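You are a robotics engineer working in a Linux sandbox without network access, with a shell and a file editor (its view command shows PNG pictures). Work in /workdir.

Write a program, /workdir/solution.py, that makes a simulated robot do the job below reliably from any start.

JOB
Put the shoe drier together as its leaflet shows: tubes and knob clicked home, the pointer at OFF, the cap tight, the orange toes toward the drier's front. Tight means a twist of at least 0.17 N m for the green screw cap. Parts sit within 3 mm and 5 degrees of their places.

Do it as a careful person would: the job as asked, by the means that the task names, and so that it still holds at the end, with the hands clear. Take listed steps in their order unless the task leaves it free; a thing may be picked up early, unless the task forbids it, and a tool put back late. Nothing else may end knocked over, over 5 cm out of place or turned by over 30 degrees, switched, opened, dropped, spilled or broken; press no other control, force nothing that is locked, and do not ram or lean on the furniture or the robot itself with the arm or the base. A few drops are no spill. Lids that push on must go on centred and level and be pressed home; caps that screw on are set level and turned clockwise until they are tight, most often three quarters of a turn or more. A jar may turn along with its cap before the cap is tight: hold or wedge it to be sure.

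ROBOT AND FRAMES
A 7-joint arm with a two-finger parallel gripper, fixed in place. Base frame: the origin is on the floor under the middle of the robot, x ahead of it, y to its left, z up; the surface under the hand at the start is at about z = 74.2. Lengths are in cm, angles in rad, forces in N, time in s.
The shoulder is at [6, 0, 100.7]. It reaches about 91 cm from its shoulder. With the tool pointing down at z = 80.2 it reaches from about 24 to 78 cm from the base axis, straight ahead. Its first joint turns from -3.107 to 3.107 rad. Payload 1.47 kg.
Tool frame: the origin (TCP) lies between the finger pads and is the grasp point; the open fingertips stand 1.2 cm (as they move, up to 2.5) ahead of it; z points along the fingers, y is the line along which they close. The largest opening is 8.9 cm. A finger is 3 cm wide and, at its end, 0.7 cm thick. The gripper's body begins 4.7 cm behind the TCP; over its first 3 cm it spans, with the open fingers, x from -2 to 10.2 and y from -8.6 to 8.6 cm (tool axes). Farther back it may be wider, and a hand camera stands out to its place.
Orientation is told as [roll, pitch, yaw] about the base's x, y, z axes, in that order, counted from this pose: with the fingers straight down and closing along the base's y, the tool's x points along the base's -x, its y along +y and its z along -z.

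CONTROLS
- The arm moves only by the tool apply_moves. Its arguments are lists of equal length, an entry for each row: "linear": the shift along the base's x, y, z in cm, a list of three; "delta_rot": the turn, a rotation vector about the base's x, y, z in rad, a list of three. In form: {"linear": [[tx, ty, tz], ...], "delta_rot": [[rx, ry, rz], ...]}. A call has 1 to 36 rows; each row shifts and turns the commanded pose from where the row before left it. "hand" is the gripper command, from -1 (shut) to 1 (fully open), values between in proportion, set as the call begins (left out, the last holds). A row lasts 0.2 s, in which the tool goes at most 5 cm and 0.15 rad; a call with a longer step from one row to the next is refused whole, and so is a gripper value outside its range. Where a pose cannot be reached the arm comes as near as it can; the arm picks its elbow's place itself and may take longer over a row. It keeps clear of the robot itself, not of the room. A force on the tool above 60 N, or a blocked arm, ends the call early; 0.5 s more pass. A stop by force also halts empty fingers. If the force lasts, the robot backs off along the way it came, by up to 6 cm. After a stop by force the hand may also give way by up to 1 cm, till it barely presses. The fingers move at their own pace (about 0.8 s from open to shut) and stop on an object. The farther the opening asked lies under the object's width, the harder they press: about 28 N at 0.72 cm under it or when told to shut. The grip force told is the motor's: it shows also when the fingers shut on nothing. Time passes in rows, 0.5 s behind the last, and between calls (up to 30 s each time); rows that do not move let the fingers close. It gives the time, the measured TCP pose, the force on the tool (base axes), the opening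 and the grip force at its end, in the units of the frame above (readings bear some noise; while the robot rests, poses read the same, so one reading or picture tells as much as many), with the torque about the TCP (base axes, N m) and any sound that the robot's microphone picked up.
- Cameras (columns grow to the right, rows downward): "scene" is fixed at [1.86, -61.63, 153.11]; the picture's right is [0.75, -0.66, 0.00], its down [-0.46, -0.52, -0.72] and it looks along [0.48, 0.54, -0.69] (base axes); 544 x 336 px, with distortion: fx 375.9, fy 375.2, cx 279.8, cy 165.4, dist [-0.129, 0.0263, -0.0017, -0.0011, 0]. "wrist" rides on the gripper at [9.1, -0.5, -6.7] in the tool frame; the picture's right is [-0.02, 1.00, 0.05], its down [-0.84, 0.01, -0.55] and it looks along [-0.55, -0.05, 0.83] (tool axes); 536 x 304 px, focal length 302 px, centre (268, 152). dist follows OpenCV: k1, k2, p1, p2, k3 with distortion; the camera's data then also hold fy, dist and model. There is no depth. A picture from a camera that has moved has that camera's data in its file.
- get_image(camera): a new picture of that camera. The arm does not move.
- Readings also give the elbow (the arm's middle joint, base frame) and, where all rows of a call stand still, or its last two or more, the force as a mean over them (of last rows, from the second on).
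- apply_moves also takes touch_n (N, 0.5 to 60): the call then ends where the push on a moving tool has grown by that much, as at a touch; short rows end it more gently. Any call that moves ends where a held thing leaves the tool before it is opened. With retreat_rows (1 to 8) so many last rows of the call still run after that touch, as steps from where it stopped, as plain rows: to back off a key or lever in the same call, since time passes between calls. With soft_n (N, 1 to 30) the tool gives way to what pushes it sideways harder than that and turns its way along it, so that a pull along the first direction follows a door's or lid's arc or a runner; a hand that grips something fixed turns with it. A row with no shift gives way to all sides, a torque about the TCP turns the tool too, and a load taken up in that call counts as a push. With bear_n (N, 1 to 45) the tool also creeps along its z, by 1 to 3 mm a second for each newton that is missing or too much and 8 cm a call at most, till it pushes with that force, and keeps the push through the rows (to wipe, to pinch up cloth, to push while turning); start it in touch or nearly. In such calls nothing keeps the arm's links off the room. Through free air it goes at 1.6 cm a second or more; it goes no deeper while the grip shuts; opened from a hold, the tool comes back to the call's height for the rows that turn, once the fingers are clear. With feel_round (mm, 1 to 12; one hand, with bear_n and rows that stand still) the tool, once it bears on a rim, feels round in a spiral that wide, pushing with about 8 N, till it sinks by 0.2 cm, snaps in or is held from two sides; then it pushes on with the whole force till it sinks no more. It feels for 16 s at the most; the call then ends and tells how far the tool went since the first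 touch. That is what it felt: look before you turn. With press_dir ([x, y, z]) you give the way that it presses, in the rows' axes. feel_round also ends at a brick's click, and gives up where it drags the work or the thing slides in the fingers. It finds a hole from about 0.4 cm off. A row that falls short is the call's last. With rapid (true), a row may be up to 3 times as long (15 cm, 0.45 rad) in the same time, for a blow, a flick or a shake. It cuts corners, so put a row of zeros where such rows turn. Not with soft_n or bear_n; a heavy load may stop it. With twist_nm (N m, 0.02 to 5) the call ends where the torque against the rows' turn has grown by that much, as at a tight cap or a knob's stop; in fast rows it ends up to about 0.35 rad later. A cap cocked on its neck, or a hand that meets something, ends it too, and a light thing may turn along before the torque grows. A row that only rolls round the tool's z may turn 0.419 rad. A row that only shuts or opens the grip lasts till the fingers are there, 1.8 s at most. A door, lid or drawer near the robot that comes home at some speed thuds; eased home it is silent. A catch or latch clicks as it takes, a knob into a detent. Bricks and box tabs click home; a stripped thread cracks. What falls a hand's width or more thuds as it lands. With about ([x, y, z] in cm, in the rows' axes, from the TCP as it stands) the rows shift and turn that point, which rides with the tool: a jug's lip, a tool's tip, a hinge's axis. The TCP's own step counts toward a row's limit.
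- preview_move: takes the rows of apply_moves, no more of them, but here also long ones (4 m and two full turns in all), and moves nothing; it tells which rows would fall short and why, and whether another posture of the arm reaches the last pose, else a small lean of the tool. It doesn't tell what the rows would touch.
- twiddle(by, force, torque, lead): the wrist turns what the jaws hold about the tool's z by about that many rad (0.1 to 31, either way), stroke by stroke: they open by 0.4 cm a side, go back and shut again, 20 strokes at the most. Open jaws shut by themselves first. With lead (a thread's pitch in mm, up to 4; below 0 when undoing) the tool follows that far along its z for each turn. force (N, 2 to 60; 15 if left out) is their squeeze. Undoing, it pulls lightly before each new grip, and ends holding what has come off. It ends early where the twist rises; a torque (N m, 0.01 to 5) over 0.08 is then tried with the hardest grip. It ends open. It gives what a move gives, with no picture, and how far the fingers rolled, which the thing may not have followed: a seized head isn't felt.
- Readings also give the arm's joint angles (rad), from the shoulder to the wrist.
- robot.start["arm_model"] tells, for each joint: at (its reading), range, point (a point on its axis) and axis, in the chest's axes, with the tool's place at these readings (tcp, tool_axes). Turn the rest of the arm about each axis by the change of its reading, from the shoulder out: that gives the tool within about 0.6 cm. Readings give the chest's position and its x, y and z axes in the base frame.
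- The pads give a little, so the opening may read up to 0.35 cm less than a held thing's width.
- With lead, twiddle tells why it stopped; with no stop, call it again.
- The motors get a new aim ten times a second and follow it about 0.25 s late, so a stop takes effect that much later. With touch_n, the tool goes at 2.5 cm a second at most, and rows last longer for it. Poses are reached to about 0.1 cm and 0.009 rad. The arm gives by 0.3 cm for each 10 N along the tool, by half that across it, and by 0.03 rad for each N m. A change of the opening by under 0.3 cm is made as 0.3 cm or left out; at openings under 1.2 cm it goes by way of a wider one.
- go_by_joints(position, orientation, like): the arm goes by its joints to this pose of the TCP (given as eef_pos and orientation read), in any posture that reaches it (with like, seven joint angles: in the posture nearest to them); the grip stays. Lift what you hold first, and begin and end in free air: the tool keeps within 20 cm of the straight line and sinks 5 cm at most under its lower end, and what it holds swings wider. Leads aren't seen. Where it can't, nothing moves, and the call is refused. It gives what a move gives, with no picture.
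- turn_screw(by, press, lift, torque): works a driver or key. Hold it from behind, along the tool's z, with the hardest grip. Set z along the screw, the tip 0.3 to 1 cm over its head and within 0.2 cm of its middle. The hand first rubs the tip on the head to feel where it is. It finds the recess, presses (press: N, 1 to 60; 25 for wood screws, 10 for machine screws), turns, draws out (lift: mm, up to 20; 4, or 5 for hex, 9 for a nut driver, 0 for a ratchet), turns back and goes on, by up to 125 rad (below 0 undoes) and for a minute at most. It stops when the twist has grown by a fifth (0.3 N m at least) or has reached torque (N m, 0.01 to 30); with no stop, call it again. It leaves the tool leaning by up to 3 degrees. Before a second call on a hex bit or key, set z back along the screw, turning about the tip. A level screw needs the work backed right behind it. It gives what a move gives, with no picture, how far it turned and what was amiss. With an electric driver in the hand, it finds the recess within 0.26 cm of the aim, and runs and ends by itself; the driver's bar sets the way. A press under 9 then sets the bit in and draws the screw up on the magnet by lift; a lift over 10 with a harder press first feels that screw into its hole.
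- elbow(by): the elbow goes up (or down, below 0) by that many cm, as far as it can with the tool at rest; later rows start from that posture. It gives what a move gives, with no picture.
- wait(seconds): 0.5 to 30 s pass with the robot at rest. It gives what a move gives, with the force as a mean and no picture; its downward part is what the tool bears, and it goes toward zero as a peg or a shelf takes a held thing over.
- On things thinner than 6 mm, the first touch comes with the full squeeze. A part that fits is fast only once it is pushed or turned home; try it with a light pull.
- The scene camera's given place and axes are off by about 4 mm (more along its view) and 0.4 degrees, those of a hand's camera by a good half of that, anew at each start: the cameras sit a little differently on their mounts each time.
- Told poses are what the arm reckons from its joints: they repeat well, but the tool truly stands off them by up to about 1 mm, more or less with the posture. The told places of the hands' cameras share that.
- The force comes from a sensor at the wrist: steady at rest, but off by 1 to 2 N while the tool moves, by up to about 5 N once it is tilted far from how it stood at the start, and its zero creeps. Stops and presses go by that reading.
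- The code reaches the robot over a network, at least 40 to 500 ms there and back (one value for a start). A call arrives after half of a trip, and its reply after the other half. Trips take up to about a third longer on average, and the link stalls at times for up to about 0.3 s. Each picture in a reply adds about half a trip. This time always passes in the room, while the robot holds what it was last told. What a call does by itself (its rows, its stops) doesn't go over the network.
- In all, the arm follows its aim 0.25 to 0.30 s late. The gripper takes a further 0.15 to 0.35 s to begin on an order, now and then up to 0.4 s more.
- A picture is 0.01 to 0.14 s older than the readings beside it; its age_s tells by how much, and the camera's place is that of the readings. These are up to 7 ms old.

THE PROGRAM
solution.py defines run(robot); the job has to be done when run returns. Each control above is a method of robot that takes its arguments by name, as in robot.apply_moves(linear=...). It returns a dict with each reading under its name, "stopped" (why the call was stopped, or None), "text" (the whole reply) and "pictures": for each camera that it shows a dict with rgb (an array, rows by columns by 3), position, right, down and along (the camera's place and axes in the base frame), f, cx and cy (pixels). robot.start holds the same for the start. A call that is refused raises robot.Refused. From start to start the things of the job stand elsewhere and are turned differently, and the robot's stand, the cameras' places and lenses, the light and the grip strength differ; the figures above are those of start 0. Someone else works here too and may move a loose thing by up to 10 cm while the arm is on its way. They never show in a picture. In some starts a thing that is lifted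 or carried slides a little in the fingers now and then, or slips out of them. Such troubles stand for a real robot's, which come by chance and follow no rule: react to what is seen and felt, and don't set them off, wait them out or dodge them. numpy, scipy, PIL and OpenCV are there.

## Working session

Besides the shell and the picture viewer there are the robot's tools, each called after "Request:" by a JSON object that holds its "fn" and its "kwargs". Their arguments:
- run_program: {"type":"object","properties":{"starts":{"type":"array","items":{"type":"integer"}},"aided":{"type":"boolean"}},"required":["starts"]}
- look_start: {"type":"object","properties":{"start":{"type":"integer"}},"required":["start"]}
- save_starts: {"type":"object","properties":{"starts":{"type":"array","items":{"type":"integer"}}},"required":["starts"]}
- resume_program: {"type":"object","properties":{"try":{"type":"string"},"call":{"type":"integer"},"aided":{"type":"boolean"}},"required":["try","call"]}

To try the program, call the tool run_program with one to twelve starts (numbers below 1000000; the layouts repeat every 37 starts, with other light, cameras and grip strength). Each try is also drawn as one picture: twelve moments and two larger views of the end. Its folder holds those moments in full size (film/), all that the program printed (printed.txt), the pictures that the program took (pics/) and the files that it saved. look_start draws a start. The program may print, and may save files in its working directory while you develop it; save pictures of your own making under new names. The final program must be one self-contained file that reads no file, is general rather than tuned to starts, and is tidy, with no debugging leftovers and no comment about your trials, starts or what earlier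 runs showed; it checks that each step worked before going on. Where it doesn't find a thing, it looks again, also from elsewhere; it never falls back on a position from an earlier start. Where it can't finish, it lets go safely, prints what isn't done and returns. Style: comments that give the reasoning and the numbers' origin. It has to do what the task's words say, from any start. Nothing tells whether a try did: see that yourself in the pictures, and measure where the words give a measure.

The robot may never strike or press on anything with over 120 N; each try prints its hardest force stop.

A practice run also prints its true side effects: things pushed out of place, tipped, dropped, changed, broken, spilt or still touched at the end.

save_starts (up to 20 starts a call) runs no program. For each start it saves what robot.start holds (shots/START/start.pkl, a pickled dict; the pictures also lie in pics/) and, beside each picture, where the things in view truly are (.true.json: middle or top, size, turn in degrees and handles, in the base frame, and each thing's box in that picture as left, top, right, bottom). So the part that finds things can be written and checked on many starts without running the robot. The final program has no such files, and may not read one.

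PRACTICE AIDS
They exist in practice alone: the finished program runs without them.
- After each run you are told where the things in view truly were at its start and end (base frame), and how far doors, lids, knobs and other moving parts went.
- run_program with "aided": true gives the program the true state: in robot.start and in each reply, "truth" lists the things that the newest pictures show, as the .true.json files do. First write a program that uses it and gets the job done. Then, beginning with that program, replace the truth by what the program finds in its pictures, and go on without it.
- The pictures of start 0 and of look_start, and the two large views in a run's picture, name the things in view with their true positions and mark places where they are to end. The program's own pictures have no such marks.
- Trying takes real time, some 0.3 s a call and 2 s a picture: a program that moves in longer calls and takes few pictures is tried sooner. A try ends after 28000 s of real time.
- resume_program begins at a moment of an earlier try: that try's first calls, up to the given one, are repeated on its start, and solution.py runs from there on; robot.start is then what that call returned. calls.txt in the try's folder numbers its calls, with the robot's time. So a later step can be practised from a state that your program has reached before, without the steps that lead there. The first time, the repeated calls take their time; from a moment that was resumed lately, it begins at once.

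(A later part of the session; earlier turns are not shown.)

```bash
cd /workdir && cat src/20_shapes.py src/50_finding.py
```

```text
# ---------------------------------------------------------------------------------------------
# The kit. All sizes were measured in hand-camera pictures and hold for scale 1; the whole kit
# is a few percent larger or smaller together, and that one factor is measured on the base.
# ---------------------------------------------------------------------------------------------

# The base's frame lies in the middle of its top face; -y is the front (the printed side).
BASE_HALF, BASE_CORNER, BASE_HEIGHT = (12.02, 7.01), 1.63, 6.0
FRONT_SOCKETS = [(-9.2, -3.0), (9.2, -3.0)]
BACK_SOCKETS = [(-5.6, 4.0), (5.6, 4.0)]
SOCKET_HALF, SOCKET_CORNER = (1.70, 1.30), 0.45
SLOT, SLOT_HALF = (0.0, 4.0), (0.59, 2.29)
NECK, NECK_BORE, NECK_RADIUS, NECK_HEIGHT = (-2.9, -3.2), 1.3, 1.7, 0.8
SHAFT, SHAFT_HEIGHT = (2.9, -3.2), 1.1
INSERT_TOP, POCKET_FLOOR = 2.0, 0.8  # the packing inserts, over the table
SPIGOT = 1.6                         # length of a tube's narrow upper end, which takes a nozzle


def tube_sections(length):
    step = length - SPIGOT
    return [(0, 1.6, 1.2, 0, 0.4), (0.2, 1.7, 1.3, 0, 0.5), (step, 1.7, 1.3, 0, 0.5),
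            (step + 0.01, 1.38, 0.98, 0, 0.33), (length - 0.2, 1.38, 0.98, 0, 0.33), (length, 1.28, 0.88, 0, 0.23)]


def round_sections(*rings):
    return [(z, r, r, 0, r) for z, r in rings]


# Each part is a stack of rounded rectangles (height, half x, half y, shift in y, corner radius)
# over the middle of its foot. The orange toe points along -y, the knob's pointer along +y.
SECTIONS = {
    "cedar": round_sections((0, 1.29), (3.45, 1.29), (3.6, 1.17)),
    "filter": [(0, 0.59, 2.3, 0, 0.03), (4.4, 0.59, 2.3, 0, 0.03),
               (4.41, 0.58, 1.31, 0, 0.1), (6.07, 0.58, 1.31, 0, 0.1)],
    "knob": round_sections((0, 1.56), (1.77, 1.45)),
    "cap": round_sections((0, 2.14), (2.65, 2.14), (2.8, 2.0)),
    "short tube": tube_sections(9.0),
    "long tube": tube_sections(14.0),
    "blue nozzle": [(0, 1.85, 1.45, 0, 0.6), (1.9, 1.85, 1.46, 0, 0.6), (3.0, 1.96, 0.78, 0, 0.55),
                    (5.46, 2.11, 0.67, 0, 0.55), (7.0, 1.81, 0.58, 0, 0.5), (7.75, 1.1, 0.47, 0, 0.3)],
    "orange nozzle": [(0, 1.85, 1.46, 0, 0.6), (1.93, 1.82, 1.48, 0, 0.55), (4.22, 2.01, 1.43, -0.34, 1.0),
                      (5.98, 2.24, 1.16, -1.25, 0.92), (7.4, 2.1, 0.91, -2.39, 0.72),
                      (8.27, 1.54, 0.54, -3.44, 0.53)],
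}
COLOUR = {"cedar": "wood", "filter": "grey", "knob": "dark", "cap": "green", "short tube": "dark",
          "long tube": "dark", "blue nozzle": "blue", "orange nozzle": "orange"}
ROUND = ("cedar", "knob", "cap")
SNAPPING = ("knob", "short tube", "long tube")
UPRIGHT, LYING, PROPPED = range(3)

# The leaflet's steps, in its order. The heights are those of the part's foot over the base's top: where it
# stands if set down a little off its seat (the cap: on the cedar block), where it meets the seat's mouth,
# where it stops when merely set in, and where it is when it is home.
Step = namedtuple("Step", "name place rim mouth stop home")
STEPS = ([Step("cedar", NECK, NECK_HEIGHT, NECK_HEIGHT, -1.4, -1.4), Step("filter", SLOT, 0.0, 0.0, -4.0, -4.0),
          Step("knob", SHAFT, SHAFT_HEIGHT, SHAFT_HEIGHT, 0.2, 0.05), Step("cap", NECK, 2.2, NECK_HEIGHT, 0.48, 0.0)]
         + [Step("short tube", place, 0.0, 0.0, -2.25, -2.4) for place in FRONT_SOCKETS]
         + [Step("long tube", place, 0.0, 0.0, -2.25, -2.4) for place in BACK_SOCKETS]
         + [Step("blue nozzle", place, 6.6, 6.6, 5.0, 5.0) for place in FRONT_SOCKETS]
         + [Step("orange nozzle", place, 11.6, 11.6, 10.0, 10.0) for place in BACK_SOCKETS])


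def rounded_rectangle(half_x, half_y, radius, per_corner=4):
    """Its outline, counter-clockwise."""
    radius = min(radius, half_x - 1e-3, half_y - 1e-3)
    arc = np.linspace(0, math.pi / 2, per_corner)
    return np.concatenate([
        np.c_[sx * (half_x - radius) + radius * np.cos(arc + i * math.pi / 2),
              sy * (half_y - radius) + radius * np.sin(arc + i * math.pi / 2)]
        for i, (sx, sy) in enumerate([(1, 1), (-1, 1), (-1, -1), (1, -1)])])


def along_segments(starts, ends, lengths, spacing):
    """Evenly spread points on a set of segments, with each one's direction."""
    total = np.cumsum(lengths)
    at = np.arange(spacing / 2, total[-1], spacing)
    k = np.searchsorted(total, at)
    part = 1 - (total[k] - at) / lengths[k]
    return starts[k] + part[:, None] * (ends - starts)[k], unit(ends - starts)[k]


def rim(centre, z, half, radius, spacing=0.25):
    """Points and directions round a level rounded rectangle."""
    corners = rounded_rectangle(*half, radius, 8) + centre
    corners = np.c_[corners, np.full(len(corners), z)]
    following = np.roll(corners, -1, 0)
    return along_segments(corners, following, norm(following - corners), spacing)


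class Solid:
    """A closed triangle mesh through a stack of sections."""

    def __init__(self, sections, scale=1.0, per_corner=4, colour="pale"):
        self.sections, self.colour = np.array(sections, float) * scale, colour
        n = 4 * per_corner
        self.rings = np.array([np.c_[rounded_rectangle(hx, hy, r, per_corner) + [0, y], np.full(n, z)]
                               for z, hx, hy, y, r in self.sections])
        self.vertices = self.rings.reshape(-1, 3)
        self.height = self.sections[-1, 0]
        top = len(self.vertices) - n
        faces = []
        for low, i in itertools.product(range(0, top, n), range(n)):
            a, b = low + i, low + (i + 1) % n
            faces += [(a, b, b + n), (a, b + n, a + n)]
        for i in range(1, n - 1):
            faces += [(0, i + 1, i), (top, top + i, top + i + 1)]
        owner = {(f[i], f[(i + 1) % 3]): k for k, f in enumerate(faces) for i in range(3)}
        self.faces = np.array(faces)
        self.edges = np.array([(a, b, k, owner[b, a]) for (a, b), k in owner.items()])
        self.skin = np.concatenate([rim((0, y), z, (hx, hy), r, 0.6)[0] for z, hx, hy, y, r in self.slices(0.6)])
        self.middle = self.skin.mean(0)
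        self.box = np.array([[self.vertices.min(0), self.vertices.max(0)]])

    def slices(self, spacing):
        levels = self.sections[:, 0]
        z = np.linspace(levels[0], levels[-1], 2 + int((levels[-1] - levels[0]) / spacing))
        return np.array([np.interp(z, levels, column) for column in self.sections.T]).T

    def paint(self, mask, pixels):
        """Fills the silhouette in, given the vertices' pixels: each storey of the stack is convex."""
        rings = np.round(np.clip(pixels, -4000, 4000) * 16).astype(np.int32).reshape(len(self.rings), -1, 2)
        for low, high in zip(rings, rings[1:]):
            cv2.fillConvexPoly(mask, cv2.convexHull(np.r_[low, high]), 1, cv2.LINE_8, 4)

    def outline(self, view, pose, count):
        """About `count` points of the silhouette in a view, and their directions (own frame)."""
        px = view.project(pose(self.vertices))
        a, b = (px[self.faces[:, i]] - px[self.faces[:, 0]] for i in (1, 2))
        facing = a[:, 0] * b[:, 1] < a[:, 1] * b[:, 0]
        first, second = self.edges[facing[self.edges[:, 2]] & ~facing[self.edges[:, 3]], :2].T
        lengths = norm(px[second] - px[first]) + 1e-9
        points, directions = along_segments(self.vertices[first], self.vertices[second], lengths,
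                                            lengths.sum() / count)
        # Folds that lie inside the silhouette are dropped: just outside them is still the part.
        low, zoom = px.min(0), 190 / np.ptp(px, axis=0).max()
        mask = np.zeros((200, 200), np.uint8)
        self.paint(mask, (px - low) * zoom + 5)
        at, outward = view.project_edges(pose, points, directions)
        column, row = np.round((at - low) * zoom + 5 + 2 * outward).astype(int).clip(0, 199).T
        outer = mask[row, column] == 0
        return points[outer], directions[outer]


class Kind(Solid):
    """One kind of part, at this start's scale, less the lowest `hidden` cm."""

    def __init__(self, name, scale, hidden=0.0):
        sections = np.array(SECTIONS[name])
        cut = [np.interp(hidden, sections[:, 0], column) for column in sections.T]
        super().__init__([cut, *sections[sections[:, 0] > hidden]], scale, 8 if name in ROUND else 4, COLOUR[name])
        self.name, self.round = name, name in ROUND
        self.two_way = name not in ("knob", "orange nozzle")  # also right when turned by half a turn
        self.twins = np.radians(range(0, 360, 30 if self.round else 180 if self.two_way else 360))  # same shape

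    def resting(self, turn):
        """The pose in which, turned like this, it touches z = 0 with its middle over the origin."""
        return Pose(turn, -np.r_[(turn @ self.middle)[:2], (self.vertices @ turn[2]).min()])

    def attitudes(self, state):
        """Its resting poses, but for their yaw, if it is UPRIGHT, LYING on any other face, or PROPPED up."""
        if state == UPRIGHT:
            return [self.resting(np.eye(3))]
        if state == LYING:
            planes = ConvexHull(self.vertices - self.middle).equations
            downs = [plane[:3] for plane in sorted(planes, key=lambda p: -p[3])
                     if (planes[:, :3] @ (-plane[3] * plane[:3]) + planes[:, 3]).max() < 1e-3]
        else:
            downs = [-(rot_z(side) @ rot_y(tilt))[:, 2] for side in np.radians(range(0, 360, 90))
                     for tilt in np.radians([30, 60, 120, 150])]
        known, poses = [-UP], []
        for down in downs:
            down = np.array([norm(down[:2]), 0, down[2]]) if self.round else down
            if all(rot_z(turn) @ down @ other < 0.9 for other in known for turn in self.twins):
                axis = np.cross(down, -UP)
                known.append(down)
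                poses.append(self.resting(rot(unit(axis + [1e-6, 0, 0]) * math.atan2(norm(axis), -down[2]))))
        return poses


def base_rims():
    """The base's sharp edges: points, directions, and +1 where it is brighter outside the rim."""
    rims = [(rim(c, 0, SOCKET_HALF, SOCKET_CORNER), 1) for c in FRONT_SOCKETS + BACK_SOCKETS]
    rims += [(rim(SLOT, 0, SLOT_HALF, 0.02), 1), (rim(NECK, NECK_HEIGHT, (NECK_BORE,) * 2, NECK_BORE), 1),
             (rim(NECK, NECK_HEIGHT, (NECK_RADIUS,) * 2, NECK_RADIUS), -1)]
    return (np.concatenate([r[0] for r, _ in rims]), np.concatenate([r[1] for r, _ in rims]),
            np.concatenate([np.full(len(r[0]), sign) for r, sign in rims]))


BASE_RIMS = base_rims()
# The body stands on low feet, and its edges are rounded: (height, by how much it is narrower there).
BASE_SECTIONS = [(z, BASE_HALF[0] - less, BASE_HALF[1] - less, 0, BASE_CORNER - less)
                 for z, less in [(-5.6, 0.12), (-5.5, 0), (-0.37, 0), (-0.11, 0.11), (0, 0.36)]]
# The leaflet is an A3 board that leans back by 0.5 rad, over the middle of its lower edge.
LEAFLET = Solid([(0, 21.1, 0.15, 0.15, 0.05), (26.2, 21.1, 0.15, 14.45, 0.05)])


# ---------------------------------------------------------------------------------------------
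# Finding the parts, and what else stands on the table
# ---------------------------------------------------------------------------------------------

Sighting = namedtuple("Sighting", "score kind pose")
CONFIRMED = 0.6  # share of a large model's edges that show; over 0.75 at the right pose, under 0.45 elsewhere
FREE = (1, 1, 0.5, 0.15, 0.15, 0.3)  # the freedom of a fit that may also lift and tilt a part
TALLEST = 30.0   # cm; the leaflet stands 27 high and a detergent bottle 28


def balance(views, base, scale):
    """Takes the blank strip along the middle of the base's top as white."""
    strip = base(scale * np.array([(x, y, 0) for x in range(-10, 11) for y in (0.3, 1.2)]))
    whites = [np.median(sample(view.rgb, view.project(strip)[None])[0], axis=0)
              for view in views if view.shows(view.project(strip)).mean() > 0.8]
    views[0].lens.gain = np.median([white.mean() / white for white in whites], axis=0).astype(np.float32)
    for view in views:
        view.correct()


def stencil(kind, pose, view):
    """The silhouette and a 4 px band round it, as two small masks, with the place of their corner."""
    pixels = view.project(pose(kind.vertices)).clip(-200, 800)
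    corner = np.floor(pixels.min(0)) - 6
    inside = np.zeros((np.ptp(pixels, axis=0)[::-1] + 14).astype(int), np.uint8)
    kind.paint(inside, pixels - corner)
    band = cv2.dilate(inside, cv2.getStructuringElement(cv2.MORPH_ELLIPSE, (9, 9))) - inside
    return inside.astype(np.float32), band.astype(np.float32), corner


def colour_match(kind, pose, views, shifts=np.zeros((1, 3))):
    """For each shift of the pose: how much more of the part's colour lies inside its silhouette than
    round it, as a mean over the views."""
    total, weight = np.zeros(len(shifts)), np.full(len(shifts), 1e-6)
    middle = pose(kind.middle)
    for view in views:
        inside, band, corner = stencil(kind, pose, view)
        moves = view.project(middle + shifts) - view.project(middle)
        low = np.floor(moves.min(0))
        size = (inside.shape[::-1] + moves.max(0) - low + 2).astype(int)
        crop = np.c_[np.eye(2), -(corner + low)]
        clear = cv2.warpAffine(view.clear, crop, tuple(size)).astype(np.float32)
        colour = cv2.warpAffine(view.colour(kind.colour), crop, tuple(size)) * clear
        (filled, seen), (spilt, seen_round) = (
            [sample(cv2.matchTemplate(image, mask / mask.sum(), cv2.TM_CCORR), (moves - low)[None])[0]
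             for image in (colour, clear)] for mask in (inside, band))
        total += seen ** 2 * (filled / np.maximum(seen, 0.05) - spilt / np.maximum(seen_round, 0.05))
        weight += seen ** 2
    return total / np.maximum(weight, 0.6 * min(2, len(views)))


def best_views(views, point, most=5):
    """The views that show a point and its surroundings, the most direct ones first."""
    around = point + 1.5 * np.array([(1, 0, 0), (-1, 0, 0), (0, 1, 0), (0, -1, 0), (0, 0, 1)])
    showing = [view for view in views if view.shows(view.project(around)).sum() >= 4]
    return sorted(showing, key=lambda view: norm(view.camera.local(point)[:2] * [1, 1.5]))[:most]


def settle(kind, pose, views, freedom, covers=(), reaches=(6, 4, 3, 2, 1.5)):
    """Fits a part to the views; the score (0 to 1) counts its colour and its edges alike."""
    frame = Pose(np.eye(3), pose(kind.middle))
    fit = fit_pose(pose, views, part_matcher(kind, covers), reaches, freedom, frame)
    return Sighting((colour_match(kind, fit.pose, views)[0] + fit.support) / 2, kind, fit.pose)


def colour_plan(views, colour, grid, z):
    """The mean of a colour over the views, at the height z, and the number of views that show each cell."""
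    total, count = np.zeros(grid.x.shape, np.float32), np.zeros(grid.x.shape, np.float32)
    for view in views:
        pixels = grid.pixels(view, z)
        seen = view.shows(pixels)
        total += seen * sample(view.colour(colour), pixels)
        count += seen
    return total / np.maximum(count, min(2, len(views))), count


def colour_spots(views, colour, grid, levels, most):
    """Places where the views agree on a part-sized patch of a colour, the clearest first."""
    spots = []
    for z in levels:
        plan = colour_plan(views, colour, grid, z)[0] ** 2
        patch = cv2.GaussianBlur(plan, (0, 0), 0.7 / grid.cell) - cv2.GaussianBlur(plan, (0, 0), 2.5 / grid.cell)
        peaks = (patch == ndimage.maximum_filter(patch, int(4 / grid.cell))) & (patch > 0.1)
        spots += [(patch[row, column], grid.point(row, column, z)) for row, column in np.argwhere(peaks)]
    chosen = []
    for _, spot in sorted(spots, key=lambda s: -s[0]):
        if len(chosen) < most and all(norm((spot - other)[:2]) > 2 for other in chosen):
            chosen.append(spot)
    return chosen


def examine(kind, spot, views, floor, state, covers):
    """The best Sighting of a part in this state, on this floor near a spot."""
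    views = best_views(views, spot)
    if len(views) < 2:  # a single view cannot tell a part from its picture on the leaflet
        return Sighting(0.0, kind, None)
    spread = 2.0 if state == UPRIGHT else max(2.0, 0.4 * kind.height)
    steps = np.linspace(-spread, spread, 2 * int(spread / 0.3) + 1)
    shifts = np.array(list(itertools.product(steps, steps, [0])))
    guesses = []
    for attitude in kind.attitudes(state):
        on_end = abs(attitude.R[2, 2]) > 0.99
        turn = 1 if on_end and kind.round else 180 if on_end and kind.two_way else 360
        tries = []
        for yaw in np.radians(np.arange(0, turn, 20 if on_end else 10)):
            pose = Pose(rot_z(yaw), np.r_[spot[:2], floor]) @ attitude
            scores = colour_match(kind, pose, views, shifts)
            tries.append((scores.max(), pose.shifted(shifts[scores.argmax()])))
        tries.sort(key=lambda t: -t[0])
        # The best yaw, and the best one well apart from it: the ends of a part are easily confused.
        guesses += tries[:1] + [t for t in tries if norm(rot_vector(t[1].R @ tries[0][1].R.T)) > 1][:1]
    best = max(score for score, _ in guesses)
    # A lying part is either flat on its floor, or has one end up on something.
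    freedoms = {UPRIGHT: [(1, 1, 0.05, 0, 0, 0.3)], LYING: [(1, 1, 0, 0, 0, 0.3), FREE], PROPPED: [FREE]}[state]
    found = [Sighting(0.0, kind, None)]
    for (score, guess), freedom in itertools.product(guesses, freedoms):
        if score > max(0.25, best - 0.12):
            score, _, pose = settle(kind, guess, views, freedom, covers)
            # A freer search always scores a little higher.
            found.append(Sighting(score - 0.02 * (state + (freedom is FREE)), kind, pose))
    return max(found, key=lambda s: s.score)


def pointer_turn(knob, pose, views):
    """By how much the knob is turned from this pose, going by the white line on its top; None if none shows."""
    views = [view for view in views if view.shows(view.project(pose(knob.rings[-1] * [0.7, 0.7, 1]))).mean() > 0.6]
    if not views:
        return None
    across, along = knob.sections[-1, 1] * np.array(np.meshgrid(np.linspace(-0.3, 0.3, 31), np.linspace(0.3, 0.85, 14)))
    strip = np.dstack([across, along, np.full_like(across, knob.height)])

    def ridge(turn):
        """How much lighter than its sides a radial strip is. Logarithms make it the same in shade and in light."""
        points = pose(strip @ rot_z(turn).T)
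        light = np.mean([np.log(sample(view.grey, view.project(points)) + 8) for view in views], axis=0)
        return light - np.maximum(light[:, :1], light[:, -1:])

    turn = max(np.radians(range(-180, 180, 4)), key=lambda t: np.median(ridge(t)[:, 12:19].mean(1)))
    light = ridge(turn)
    peaks = light.max(1)
    if np.median(peaks) < 0.25:
        return None
    rows = peaks > 0.5 * np.median(peaks)
    weights = ramp(light[rows] / peaks[rows, None], 0.4, 0.8)
    # The line's own direction does not depend on where exactly the knob's middle is taken to be.
    return turn - math.atan(theilslopes(weights @ across[0] / weights.sum(1), along[rows, 0])[0])


def with_pointer(kind, pose, views):
    """The pose, turned so that a knob's pointer lies where it is seen."""
    turn = pointer_turn(kind, pose, views) if kind.name == "knob" else None
    return Pose(pose.R @ rot_z(turn or 0.0), pose.t)


def looks_like_top(kind, pose, views):
    """Above 0 if this end looks like the knob's or cap's top, below 0 if not, and 0 if no view faces it."""
    top = pose(kind.height * UP)
    views = [v for v in best_views(views, top) if unit(v.camera.t - top) @ pose.R[:, 2] > 0.3]
    if not views:
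        return 0.0
    if kind.name == "knob":
        return -1.0 if pointer_turn(kind, pose, views) is None else 1.0
    # The cap's top is as light as its rim, to within 15 %; its hollow is darker by half or more.
    angles = np.radians(np.arange(0, 360, 10))
    circle = kind.sections[0, 1] * np.c_[np.cos(angles), np.sin(angles)] @ pose.R[:, :2].T
    rings = top + np.array([0.25, 0.7, 0.88])[:, None, None] * circle
    lights = [sample(view.grey, view.project(rings)) + 1 for view in views]
    return 0.22 - np.median([np.abs(light[:2] / np.median(light[2]) - 1).mean() for light in lights])


def right_way_round(kind, pose, views):
    """A round part's outline is the same from both ends, so its top is told by its marks."""
    if kind.round:
        ends = [pose, pose.turned(math.pi * pose.R[:, 0], pose(kind.height / 2 * UP))]
        pose = max(ends, key=lambda end: end.tilt < 2.5 if kind.name == "cedar" else looks_like_top(kind, end, views))
    return with_pointer(kind, pose, views)


def disc(radius_cells):
    return cv2.getStructuringElement(cv2.MORPH_ELLIPSE, (2 * round(radius_cells) + 1,) * 2)


def cardboard_plan(views, grid, z):
    """The cells that lie on a wide sheet of cardboard: the packing inserts, with what stands in them."""
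    plan = (colour_plan(views, "wood", grid, z)[0] > 0.55).astype(np.uint8)
    plan = cv2.morphologyEx(plan, cv2.MORPH_OPEN, disc(0.5 / grid.cell))
    _, labels, stats, _ = cv2.connectedComponentsWithStats(plan, connectivity=4)
    sheets = np.zeros_like(plan)
    for label in np.flatnonzero(stats[1:, cv2.CC_STAT_AREA] * grid.cell ** 2 > 100) + 1:
        sheet = cv2.morphologyEx((labels == label).astype(np.uint8), cv2.MORPH_CLOSE, disc(6 / grid.cell))
        sheets |= cv2.morphologyEx(sheet, cv2.MORPH_OPEN, disc(3 / grid.cell))
    return sheets


def find_leaflet(views, grid, table):
    """The leaflet's pose, or None. Its foot is first looked for as a pale notch of its width in the mat."""
    plan = colour_plan(views, "pale", grid, table)[0] - colour_plan(views, "mat", grid, table)[0]
    cells = np.dstack(np.meshgrid(*[np.arange(-28, 28.1, grid.cell)] * 2))
    guesses = []
    for yaw in np.radians(range(-180, 1, 3)):  # it faces the robot
        across, behind = (cells @ rot_z(yaw)[:2, :2]).transpose(2, 0, 1)
        beyond = np.maximum(np.abs(across) - LEAFLET.sections[0, 1], -behind)
        inside, around = (behind < 8) & (beyond < 0), (behind < 8) & (beyond >= 0) & (beyond < 3)
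        score = cv2.filter2D(plan, -1, inside / inside.sum() - around / around.sum())
        for row, column in np.argwhere((score == ndimage.maximum_filter(score, 21)) & (score > 0.6)):
            guesses.append((score[row, column], Pose(rot_z(yaw), grid.point(row, column, table))))
    tried = []
    for _, guess in sorted(guesses, key=lambda g: -g[0]):
        if len(tried) < 8 and all(norm(guess.t - other.t) > 4 for other in tried):
            tried.append(guess)
            fit = fit_pose(guess, views, part_matcher(LEAFLET), (14, 10, 6, 4, 2, 1.5), (3, 3, 0, 0, 0, 0.05))
            if fit.support > CONFIRMED and fit.count > 100:
                return fit.pose
    return None


def strangeness(view):
    """For each pixel: -1 on wide blank ground, about 0 on what merely has the ground's colours, else +1."""
    grey = cv2.GaussianBlur(view.grey, (0, 0), 1.2)
    blank = cv2.morphologyEx(grey, cv2.MORPH_GRADIENT, disc(2)) < 0.1 * grey + 3
    coloured, pale = np.maximum(view.colour("mat"), view.colour("wood")) > 0.5, view.colour("pale") > 0.5
    # The stone top is as pale as the leaflet, but its blank patches are wider than any on the leaflet.
    ground = (cv2.dilate(cv2.erode(np.uint8(blank & coloured), disc(8)), disc(11)) & coloured
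              | cv2.dilate(cv2.erode(np.uint8(blank & pale), disc(24)), disc(30)) & pale)
    return np.select([ground > 0, coloured | pale & blank], [-1, -0.15], 1).astype(np.float32)


def skyline(views, grid, table, known):
    """For each cell, up to what height over the table something unknown may stand there.

    A view that sees the ground through a place votes for its being free, one that sees something
    strange votes against, and one that sees a known thing all but abstains. Things stand on the table,
    so the votes are added up from there, and the column ends where their sum is greatest.
    """
    mat = cv2.erode(np.uint8(colour_plan(views, "mat", grid, table)[0] > 0.6), disc(2))
    if mat.any():
        cv2.fillConvexPoly(mat, cv2.convexHull(cv2.findNonZero(mat)), 1)
    # Between the robot and the mat's edge the views show only the floor and the robot's own stand.
    worktop = (mat > 0) | (np.hypot(grid.x - SHOULDER[0], grid.y) > 38)
    heights = np.arange(0, TALLEST, 2.0)
    votes, seen = (np.zeros((len(heights), *grid.x.shape), np.float32) for _ in range(2))
    for view in views:
        ground = view.on_level(np.argwhere(view.grey >= 0)[:, ::-1], table)
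        telling = view.without(known) & grid.value(worktop, ground).reshape(view.grey.shape)
        vote = np.where(telling, strangeness(view), np.float32(-0.15)) * view.clear
        for level, height in enumerate(heights):
            pixels = grid.pixels(view, table + height)
            votes[level] += sample(vote, pixels)
            seen[level] += view.shows(pixels)
    total = ndimage.uniform_filter(votes + 0.02 * (seen == 0), (1, 3, 3)).cumsum(0)  # unseen counts as taken
    taken = (total.max(0) > 0.2) & worktop
    return ndimage.grey_opening(np.where(taken, heights[total.argmax(0)] + 1, 0), size=(3, 3))
```

```bash
cd /workdir && cat nt.sh tr.sh t11.py; ./nt.sh 019_start128 | head -90
```

```text
#!/bin/bash
# compact notes of a run
grep '^#' runs/$1/trace.txt | grep -vE '^# base (0\.[7-9]|1\.)' | sed -E 's/^# //; s/ +/ /g; s/\[ /[/g; s/ \]/]/g; s/([0-9]\.[0-9][0-9])[0-9]+/\1/g; s/np.float64//g; s/^stock.*/stock/; s/^REFUSED ([a-z_]+).*/REFUSED \1/; s/([^0-9])0\./\1./g' | tr '\n' '|' | sed 's/|PLAN/\nPLAN/g'; echo
#!/bin/bash
# tr.sh RUN PATTERN BEFORE AFTER : compact trace round the first match
grep -B$3 -A$4 -m${5:-1} -E "$2" runs/$1/trace.txt | grep -v '^# base' | sed -E 's/ T=\[[^]]*\]//; s/ mF=(None|\[[^]]*\])//; s/apply //; s/ t=[0-9.]+//; s/\{\} //; s/([0-9]\.[0-9][0-9])[0-9]+/\1/g; s/, /,/g' | cut -c1-210
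from dv import *
R=loadrun(sys.argv[1])
ims=[]
for i in map(int,sys.argv[2:]):
    im=R[i].v.raw[...,::-1].copy(); cv2.putText(im,str(i),(3,16),0,.6,(0,0,255),2); ims.append(im)
mont(ims,'v/a.png',3,1.0)
scores [.91 .88 .90 .86 .95 .93 .95 .93 .81 .89 .94 .85]|stock
PLAN cedar True .04 .00 .00|refit cedar .90 [-.14 .07 -.]|grip .06|touch .18|held [.90 .99] [-.15 .01] -.05|sink .00 [-.03 .03]|in seat .95 [-.09 .04 .07]
PLAN filter True 1.38 .00 .00|refit filter .87 [.06 .00 .]|grip .06|touch .67|held [.97 .75] [-.11 .01] -.01|sink -4.12 [.14 -.02]|sink -4.10 [.14 -.02]|sink -4.02 [-.14 .01]|sink -3.71 [-.14 -.00]|sink -3.64 [-.16 -.02]|sink -3.44 [-.15 -.02]|sink -3.39 [-.14 -.02]|sink -3.98 [-.12 .]|sink -3.73 [-.15 -.01]|sink -3.68 [-.09 .00]|sink -3.97 [-.16 .01]|sink -3.64 [-.13 .00]|sink -3.59 [-.12 -.00]|touch .02|held [.95 .85] [-.02 .00] .00|sink -3.89 [-.13 -.03]|sink -3.64 [-.12 -.04]|sink -3.60 [-.12 -.02]|sink -4.10 [.03 .07]|sink -3.62 [-.14 -.01]|sink -3.56 [-.10 .00]|sink -3.94 [-.09 -.04]|sink -3.52 [-.11 -.04]|sink -3.49 [-.11 -.04]|sink -4.12 [.34 .02]|sink -4.11 [.46 .00]|sink -4.17 [-.52 .03]|touch -.02|held [.97 .86] [-.04 .00] -.01|sink -4.04 [-.09 -.01]|sink -3.66 [-.07 -.03]|sink -3.64 [-.06 -.01]|sink -4.24 [.17 .19]|sink -4.11 [-.18 -.10]|sink -3.67 [-.09 -.08]|sink -3.65 [-.07 -.08]|sink -4.13 [-.20 .02]|sink -3.72 [-.13 .02]|sink -3.60 [-.08 -.01]|sink -3.53 [-.11 -.01]|sink -4.13 [.14 -.07]|sink -4.11 [.22 -.03]|TROUBLE it does not go into its seat|in seat .81 [.00 -.00 .00]|top -.63|scores [.89 .88 .92 .85 .96 .93 .95 .93 .47 .95 .85]|scores [.92 .92 .92 .90 .95 .92 .94 .92 .50 .94 .67]|stock|inspect [] 4 [] [49.48 4.21 74.30] [-. -. 1.]|TROUBLE from close by, it is not where it seemed to be|in seat .80 [.01 .00 .01]|top -.61|scores [.91 .91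 .92 .91 .95 .92 .95 .93 .45 .94 .84]|scores [.92 .91 .92 .90 .94 .93 .95 .93 .52 .93 .86]|stock|inspect [] 2 [] [85.11 38.67 80.73] [-. -. -1.]|TROUBLE from close by, it is not where it seemed to be|in seat .79 [.01 -.00 -.02]|top -.66|scores [.90 .89 .91 .88 .94 .93 .94 .93 .47 .94 .85]|scores [.92 .89 .91 .87 .94 .92 .96 .92 .47 .93 .68]|stock|inspect [] 4 [] [49.47 4.10 74.31] [-. -. 1.]|TROUBLE from close by, it is not where it seemed to be|in seat .80 [.01 .00 .03]|top -.60|scores [.91 .89 .92 .86 .96 .93 .95 .93 .47 .94 .84]|scores [.92 .91 .92 .90 .95 .92 .94 .93 .45 .93 .87]|stock|inspect [] 2 [] [81.39 19.18 73.27] [.63 .73 .23]|TROUBLE from close by, it is not where it seemed to be|in seat .82 [.00 -.00 -.03]|top -.66|scores [.92 .89 .92 .91 .95 .93 .94 .93 .94 .85]|scores [.92 .91 .91 .91 .94 .93 .95 .94 .47 .93 .87]|stock|inspect [] 4 [] [82.91 22.48 75.96] [-.65 -.75 -.06]|TROUBLE from close by, it is not where it seemed to be|in seat .81 [.00 .00 -.05]|top -.63|scores [.90 .88 .90 .87 .93 .92 .94 .91 .95 .85]|scores [.90 .90 .92 .87 .93 .92 .95 .93 .93 .87]|stock|TROUBLE it is not to be seen|in seat .81 [.00 .00 .00]|top -.55|scores [.90 .90 .91 .86 .96 .92 .96 .93 .95 .85]|scores [.92 .91 .92 .89 .94 .92 .92 .92 .93 .87]|stock|TROUBLE it is not to be seen|cpu 1195.75|
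```

```bash
cd /workdir && grep -A42 -B12 -m1 "touch 0.67" runs/019_start128/trace.txt | grep -v '^# base' | sed -E 's/apply //; s/ t=[0-9.]+//; s/\{\} //; s/([0-9]\.[0-9][0-9][0-9])[0-9]+/\1/g; s/, /,/g' | cut -c1-230
```

```text
  71 {'hand': -1.0} p=[45.59,12.28,82.51] o=[0.003,0.004,-2.445] F=[0.1,0.3,0.0] mF=[0.2,0.28,0.01] T=[-0.05,0.01,0.01] w=1.29 j7=-0.391 ez=129.7  
# grip 0.063
  72 p=[45.58,12.36,85.57] o=[0.003,0.004,-2.445] F=[0.0,0.1,-0.2] mF=None T=[-0.01,0.01,0.0] w=1.29 j7=-0.389 ez=130.08  
  73 go_by p=[45.61,12.35,91.08] o=[0.003,0.002,-2.445] F=[-0.1,0.3,-0.4] mF=None T=[-0.04,-0.02,0.0] w=1.29 j7=-0.391 ez=130.4  
  74 go_by p=[45.62,44.49,91.07] o=[0.0,0.0,-2.557] F=[0.1,0.2,-0.1] mF=None T=[-0.04,0.01,0.0] w=1.29 j7=0.264 ez=124.4  
  75 look[27]
  76 {'touch_n': 3} p=[45.66,44.65,88.74] o=[0.0,-0.002,-2.557] F=[-0.1,0.2,2.2] mF=None T=[-0.08,0.04,0.01] w=1.29 j7=0.267 ez=123.89  
  77 look[28]
  78 p=[45.66,44.65,88.74] o=[0.0,-0.002,-2.557] F=[0.0,0.2,2.3] mF=None T=[-0.06,0.04,0.01] w=1.29 j7=0.267 ez=123.89  
  79 {'touch_n': 2.5} p=[45.64,44.64,88.73] o=[0.002,-0.002,-2.557] F=[0.1,0.2,1.0] mF=None T=[-0.08,0.05,0.01] w=1.29 j7=0.267 ez=123.89 stopped in row 4: the force on the tool changed by as much as was asked; the commanded pose 
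# touch 0.672
  80 p=[45.58,44.79,89.49] o=[0.0,0.0,-2.557] F=[0.0,0.3,-0.3] mF=None T=[-0.04,-0.01,0.0] w=1.29 j7=0.269 ez=124.01  
# held [0.975 0.752] [-0.116  0.016] -0.014
  81 p=[44.46,44.58,89.18] o=[0.002,0.012,-2.557] F=[0.2,0.2,-0.3] mF=[0.06,0.17,-0.17] T=[-0.03,0.02,0.0] w=1.29 j7=0.286 ez=124.71  
  82 look[29]
  83 {'touch_n': 4} p=[44.63,44.6,89.04] o=[-0.004,0.018,-2.557] F=[0.2,0.0,0.1] mF=None T=[-0.01,0.0,0.0] w=1.29 j7=0.281 ez=124.71  
  84 {'touch_n': 5} p=[44.6,44.72,88.62] o=[-0.004,0.021,-2.557] F=[-0.1,0.2,0.4] mF=None T=[-0.05,-0.01,0.0] w=1.29 j7=0.286 ez=124.6 stopped in row 7: the force on the tool changed by as much as was asked; the commanded pose now
# sink -4.120 [ 0.149 -0.02 ]
  85 p=[44.65,44.71,88.63] o=[-0.005,0.018,-2.557] F=[-0.2,-0.2,3.6] mF=[-0.42,-0.12,3.29] T=[0.0,-0.07,0.0] w=1.29 j7=0.283 ez=124.49  
  86 p=[44.62,44.71,88.62] o=[-0.004,0.021,-2.557] F=[-0.7,-0.9,6.9] mF=[-0.72,-0.95,6.81] T=[-0.05,-0.11,-0.01] w=1.29 j7=0.284 ez=124.6  
  87 p=[44.62,44.72,88.62] o=[-0.004,0.021,-2.557] F=[-1.1,-1.3,8.1] mF=[-0.98,-1.29,8.2] T=[-0.04,-0.15,-0.01] w=1.29 j7=0.286 ez=124.6  
  88 {'touch_n': 5} p=[44.57,44.71,88.6] o=[-0.003,0.024,-2.557] F=[-0.2,0.1,0.4] mF=None T=[-0.02,-0.02,0.01] w=1.29 j7=0.286 ez=124.61 stopped in row 4: the force on the tool changed by as much as was asked; the commanded pose n
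# sink -4.100 [ 0.142 -0.02 ]
  89 p=[44.5,44.64,89.32] o=[0.002,0.017,-2.557] F=[0.1,0.3,0.0] mF=None T=[-0.04,0.02,0.0] w=1.29 j7=0.29 ez=124.69  
  90 {'touch_n': 4} p=[44.55,44.64,89.06] o=[0.002,0.005,-2.557] F=[-0.3,0.2,0.1] mF=None T=[-0.04,-0.04,0.01] w=1.29 j7=0.286 ez=124.51  
  91 {'touch_n': 5} p=[44.46,44.64,88.52] o=[0.002,0.004,-2.557] F=[0.3,0.8,0.6] mF=None T=[-0.11,0.04,0.0] w=1.29 j7=0.288 ez=124.42 stopped in row 7: the force on the tool changed by as much as was asked; the commanded pose now 
# sink -4.020 [-0.149  0.018]
  92 p=[44.46,44.64,88.52] o=[0.002,0.004,-2.557] F=[-0.6,-0.6,3.4] mF=[-0.76,-0.71,3.49] T=[-0.13,0.09,0.0] w=1.29 j7=0.288 ez=124.42  
  93 p=[44.47,44.66,88.49] o=[0.002,0.004,-2.557] F=[-1.6,-1.6,7.0] mF=[-1.58,-1.65,6.91] T=[-0.2,0.15,-0.01] w=1.29 j7=0.288 ez=124.39  
  94 p=[44.48,44.68,88.47] o=[0.002,0.004,-2.557] F=[-1.9,-2.0,7.5] mF=[-1.98,-2.09,7.46] T=[-0.24,0.18,0.0] w=1.29 j7=0.288 ez=124.39  
  95 {'touch_n': 5} p=[44.45,44.66,88.21] o=[0.002,0.004,-2.557] F=[-0.3,-0.2,0.2] mF=None T=[-0.06,0.05,0.02] w=1.29 j7=0.288 ez=124.39 stopped in row 5: the force on the tool changed by as much as was asked; the commanded pose n
# sink -3.710 [-0.147 -0.004]
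  96 p=[44.44,44.66,88.21] o=[0.002,0.004,-2.557] F=[-1.1,-1.2,3.2] mF=[-1.11,-1.14,3.24] T=[-0.08,0.05,0.03] w=1.29 j7=0.288 ez=124.31  
  97 p=[44.45,44.64,88.21] o=[0.0,0.005,-2.552] F=[-1.6,-1.0,7.0] mF=[-1.78,-1.15,6.97] T=[-0.16,0.14,-0.12] w=1.29 j7=0.283 ez=124.37  
  98 p=[44.44,44.63,88.2] o=[-0.002,0.007,-2.559] F=[-2.1,-1.9,8.7] mF=[-2.12,-1.91,8.55] T=[-0.17,0.14,0.14] w=1.29 j7=0.29 ez=124.37  
  99 {'touch_n': 5} p=[44.43,44.65,88.14] o=[0.0,0.005,-2.562] F=[0.0,0.4,-0.1] mF=None T=[-0.09,0.05,0.03] w=1.29 j7=0.293 ez=124.37 stopped in row 5: the force on the tool changed by as much as was asked; the commanded pose now 
# sink -3.640 [-0.161 -0.022]
  100 p=[44.43,44.63,88.14] o=[-0.002,0.005,-2.562] F=[0.3,0.9,2.7] mF=[0.19,0.97,2.72] T=[-0.02,0.09,0.04] w=1.29 j7=0.291 ez=124.39  
  101 p=[44.44,44.61,88.14] o=[-0.005,0.007,-2.559] F=[-1.5,-1.0,7.3] mF=[-1.68,-1.07,7.25] T=[-0.07,0.12,-0.12] w=1.29 j7=0.286 ez=124.39  
  102 p=[44.45,44.62,88.13] o=[-0.003,0.005,-2.564] F=[-2.9,-2.8,9.5] mF=[-2.69,-2.9,9.38] T=[-0.2,0.12,0.13] w=1.29 j7=0.291 ez=124.39  
  103 {'touch_n': 5} p=[44.44,44.61,87.94] o=[-0.005,0.007,-2.568] F=[-0.4,0.0,-1.4] mF=None T=[0.03,-0.05,0.01] w=1.29 j7=0.293 ez=124.39 stopped in row 5: the force on the tool changed by as much as was asked; the commanded pose
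# sink -3.440 [-0.158 -0.023]
  104 p=[44.44,44.61,87.94] o=[-0.005,0.007,-2.568] F=[-0.7,-0.7,2.2] mF=[-0.94,-0.85,1.52] T=[-0.04,0.02,0.02] w=1.29 j7=0.295 ez=124.39  
  105 p=[44.45,44.6,87.94] o=[-0.005,0.007,-2.566] F=[-0.9,-0.4,6.1] mF=[-0.73,-0.24,5.97] T=[-0.08,0.1,0.02] w=1.29 j7=0.293 ez=124.39  
  106 p=[44.44,44.6,87.93] o=[-0.005,0.009,-2.568] F=[0.0,-0.6,7.3] mF=[0.02,-0.57,7.34] T=[-0.13,0.12,0.03] w=1.29 j7=0.295 ez=124.4  
  107 {'touch_n': 5} p=[44.44,44.61,87.89] o=[-0.005,0.009,-2.568] F=[0.6,0.4,-0.1] mF=None T=[0.05,-0.01,0.02] w=1.29 j7=0.295 ez=124.4 stopped in row 4: the force on the tool changed by as much as was asked; the commanded pose n
# sink -3.390 [-0.142 -0.023]
  108 p=[44.44,44.58,89.35] o=[0.002,0.001,-2.559] F=[-0.3,-0.2,0.0] mF=None T=[0.03,-0.05,0.0] w=1.29 j7=0.29 ez=124.6  
  109 {'touch_n': 4} p=[44.58,44.67,89.09] o=[0.007,0.009,-2.548] F=[0.1,0.1,0.0] mF=None T=[-0.01,0.0,0.01] w=1.29 j7=0.288 ez=124.51  
  110 {'touch_n': 5} p=[44.46,44.69,88.48] o=[0.005,0.004,-2.548] F=[-1.8,0.0,0.1] mF=None T=[0.01,0.16,0.02] w=1.29 j7=0.286 ez=124.39 stopped in row 7: the force on the tool changed by as much as was asked; the commanded pose no
# sink -3.980 [-0.121  0.   ]
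  111 p=[44.49,44.71,88.49] o=[0.007,-0.002,-2.55] F=[-4.4,-3.0,4.2] mF=[-4.42,-2.83,3.69] T=[-0.16,0.32,0.0] w=1.29 j7=0.286 ez=124.31  
```

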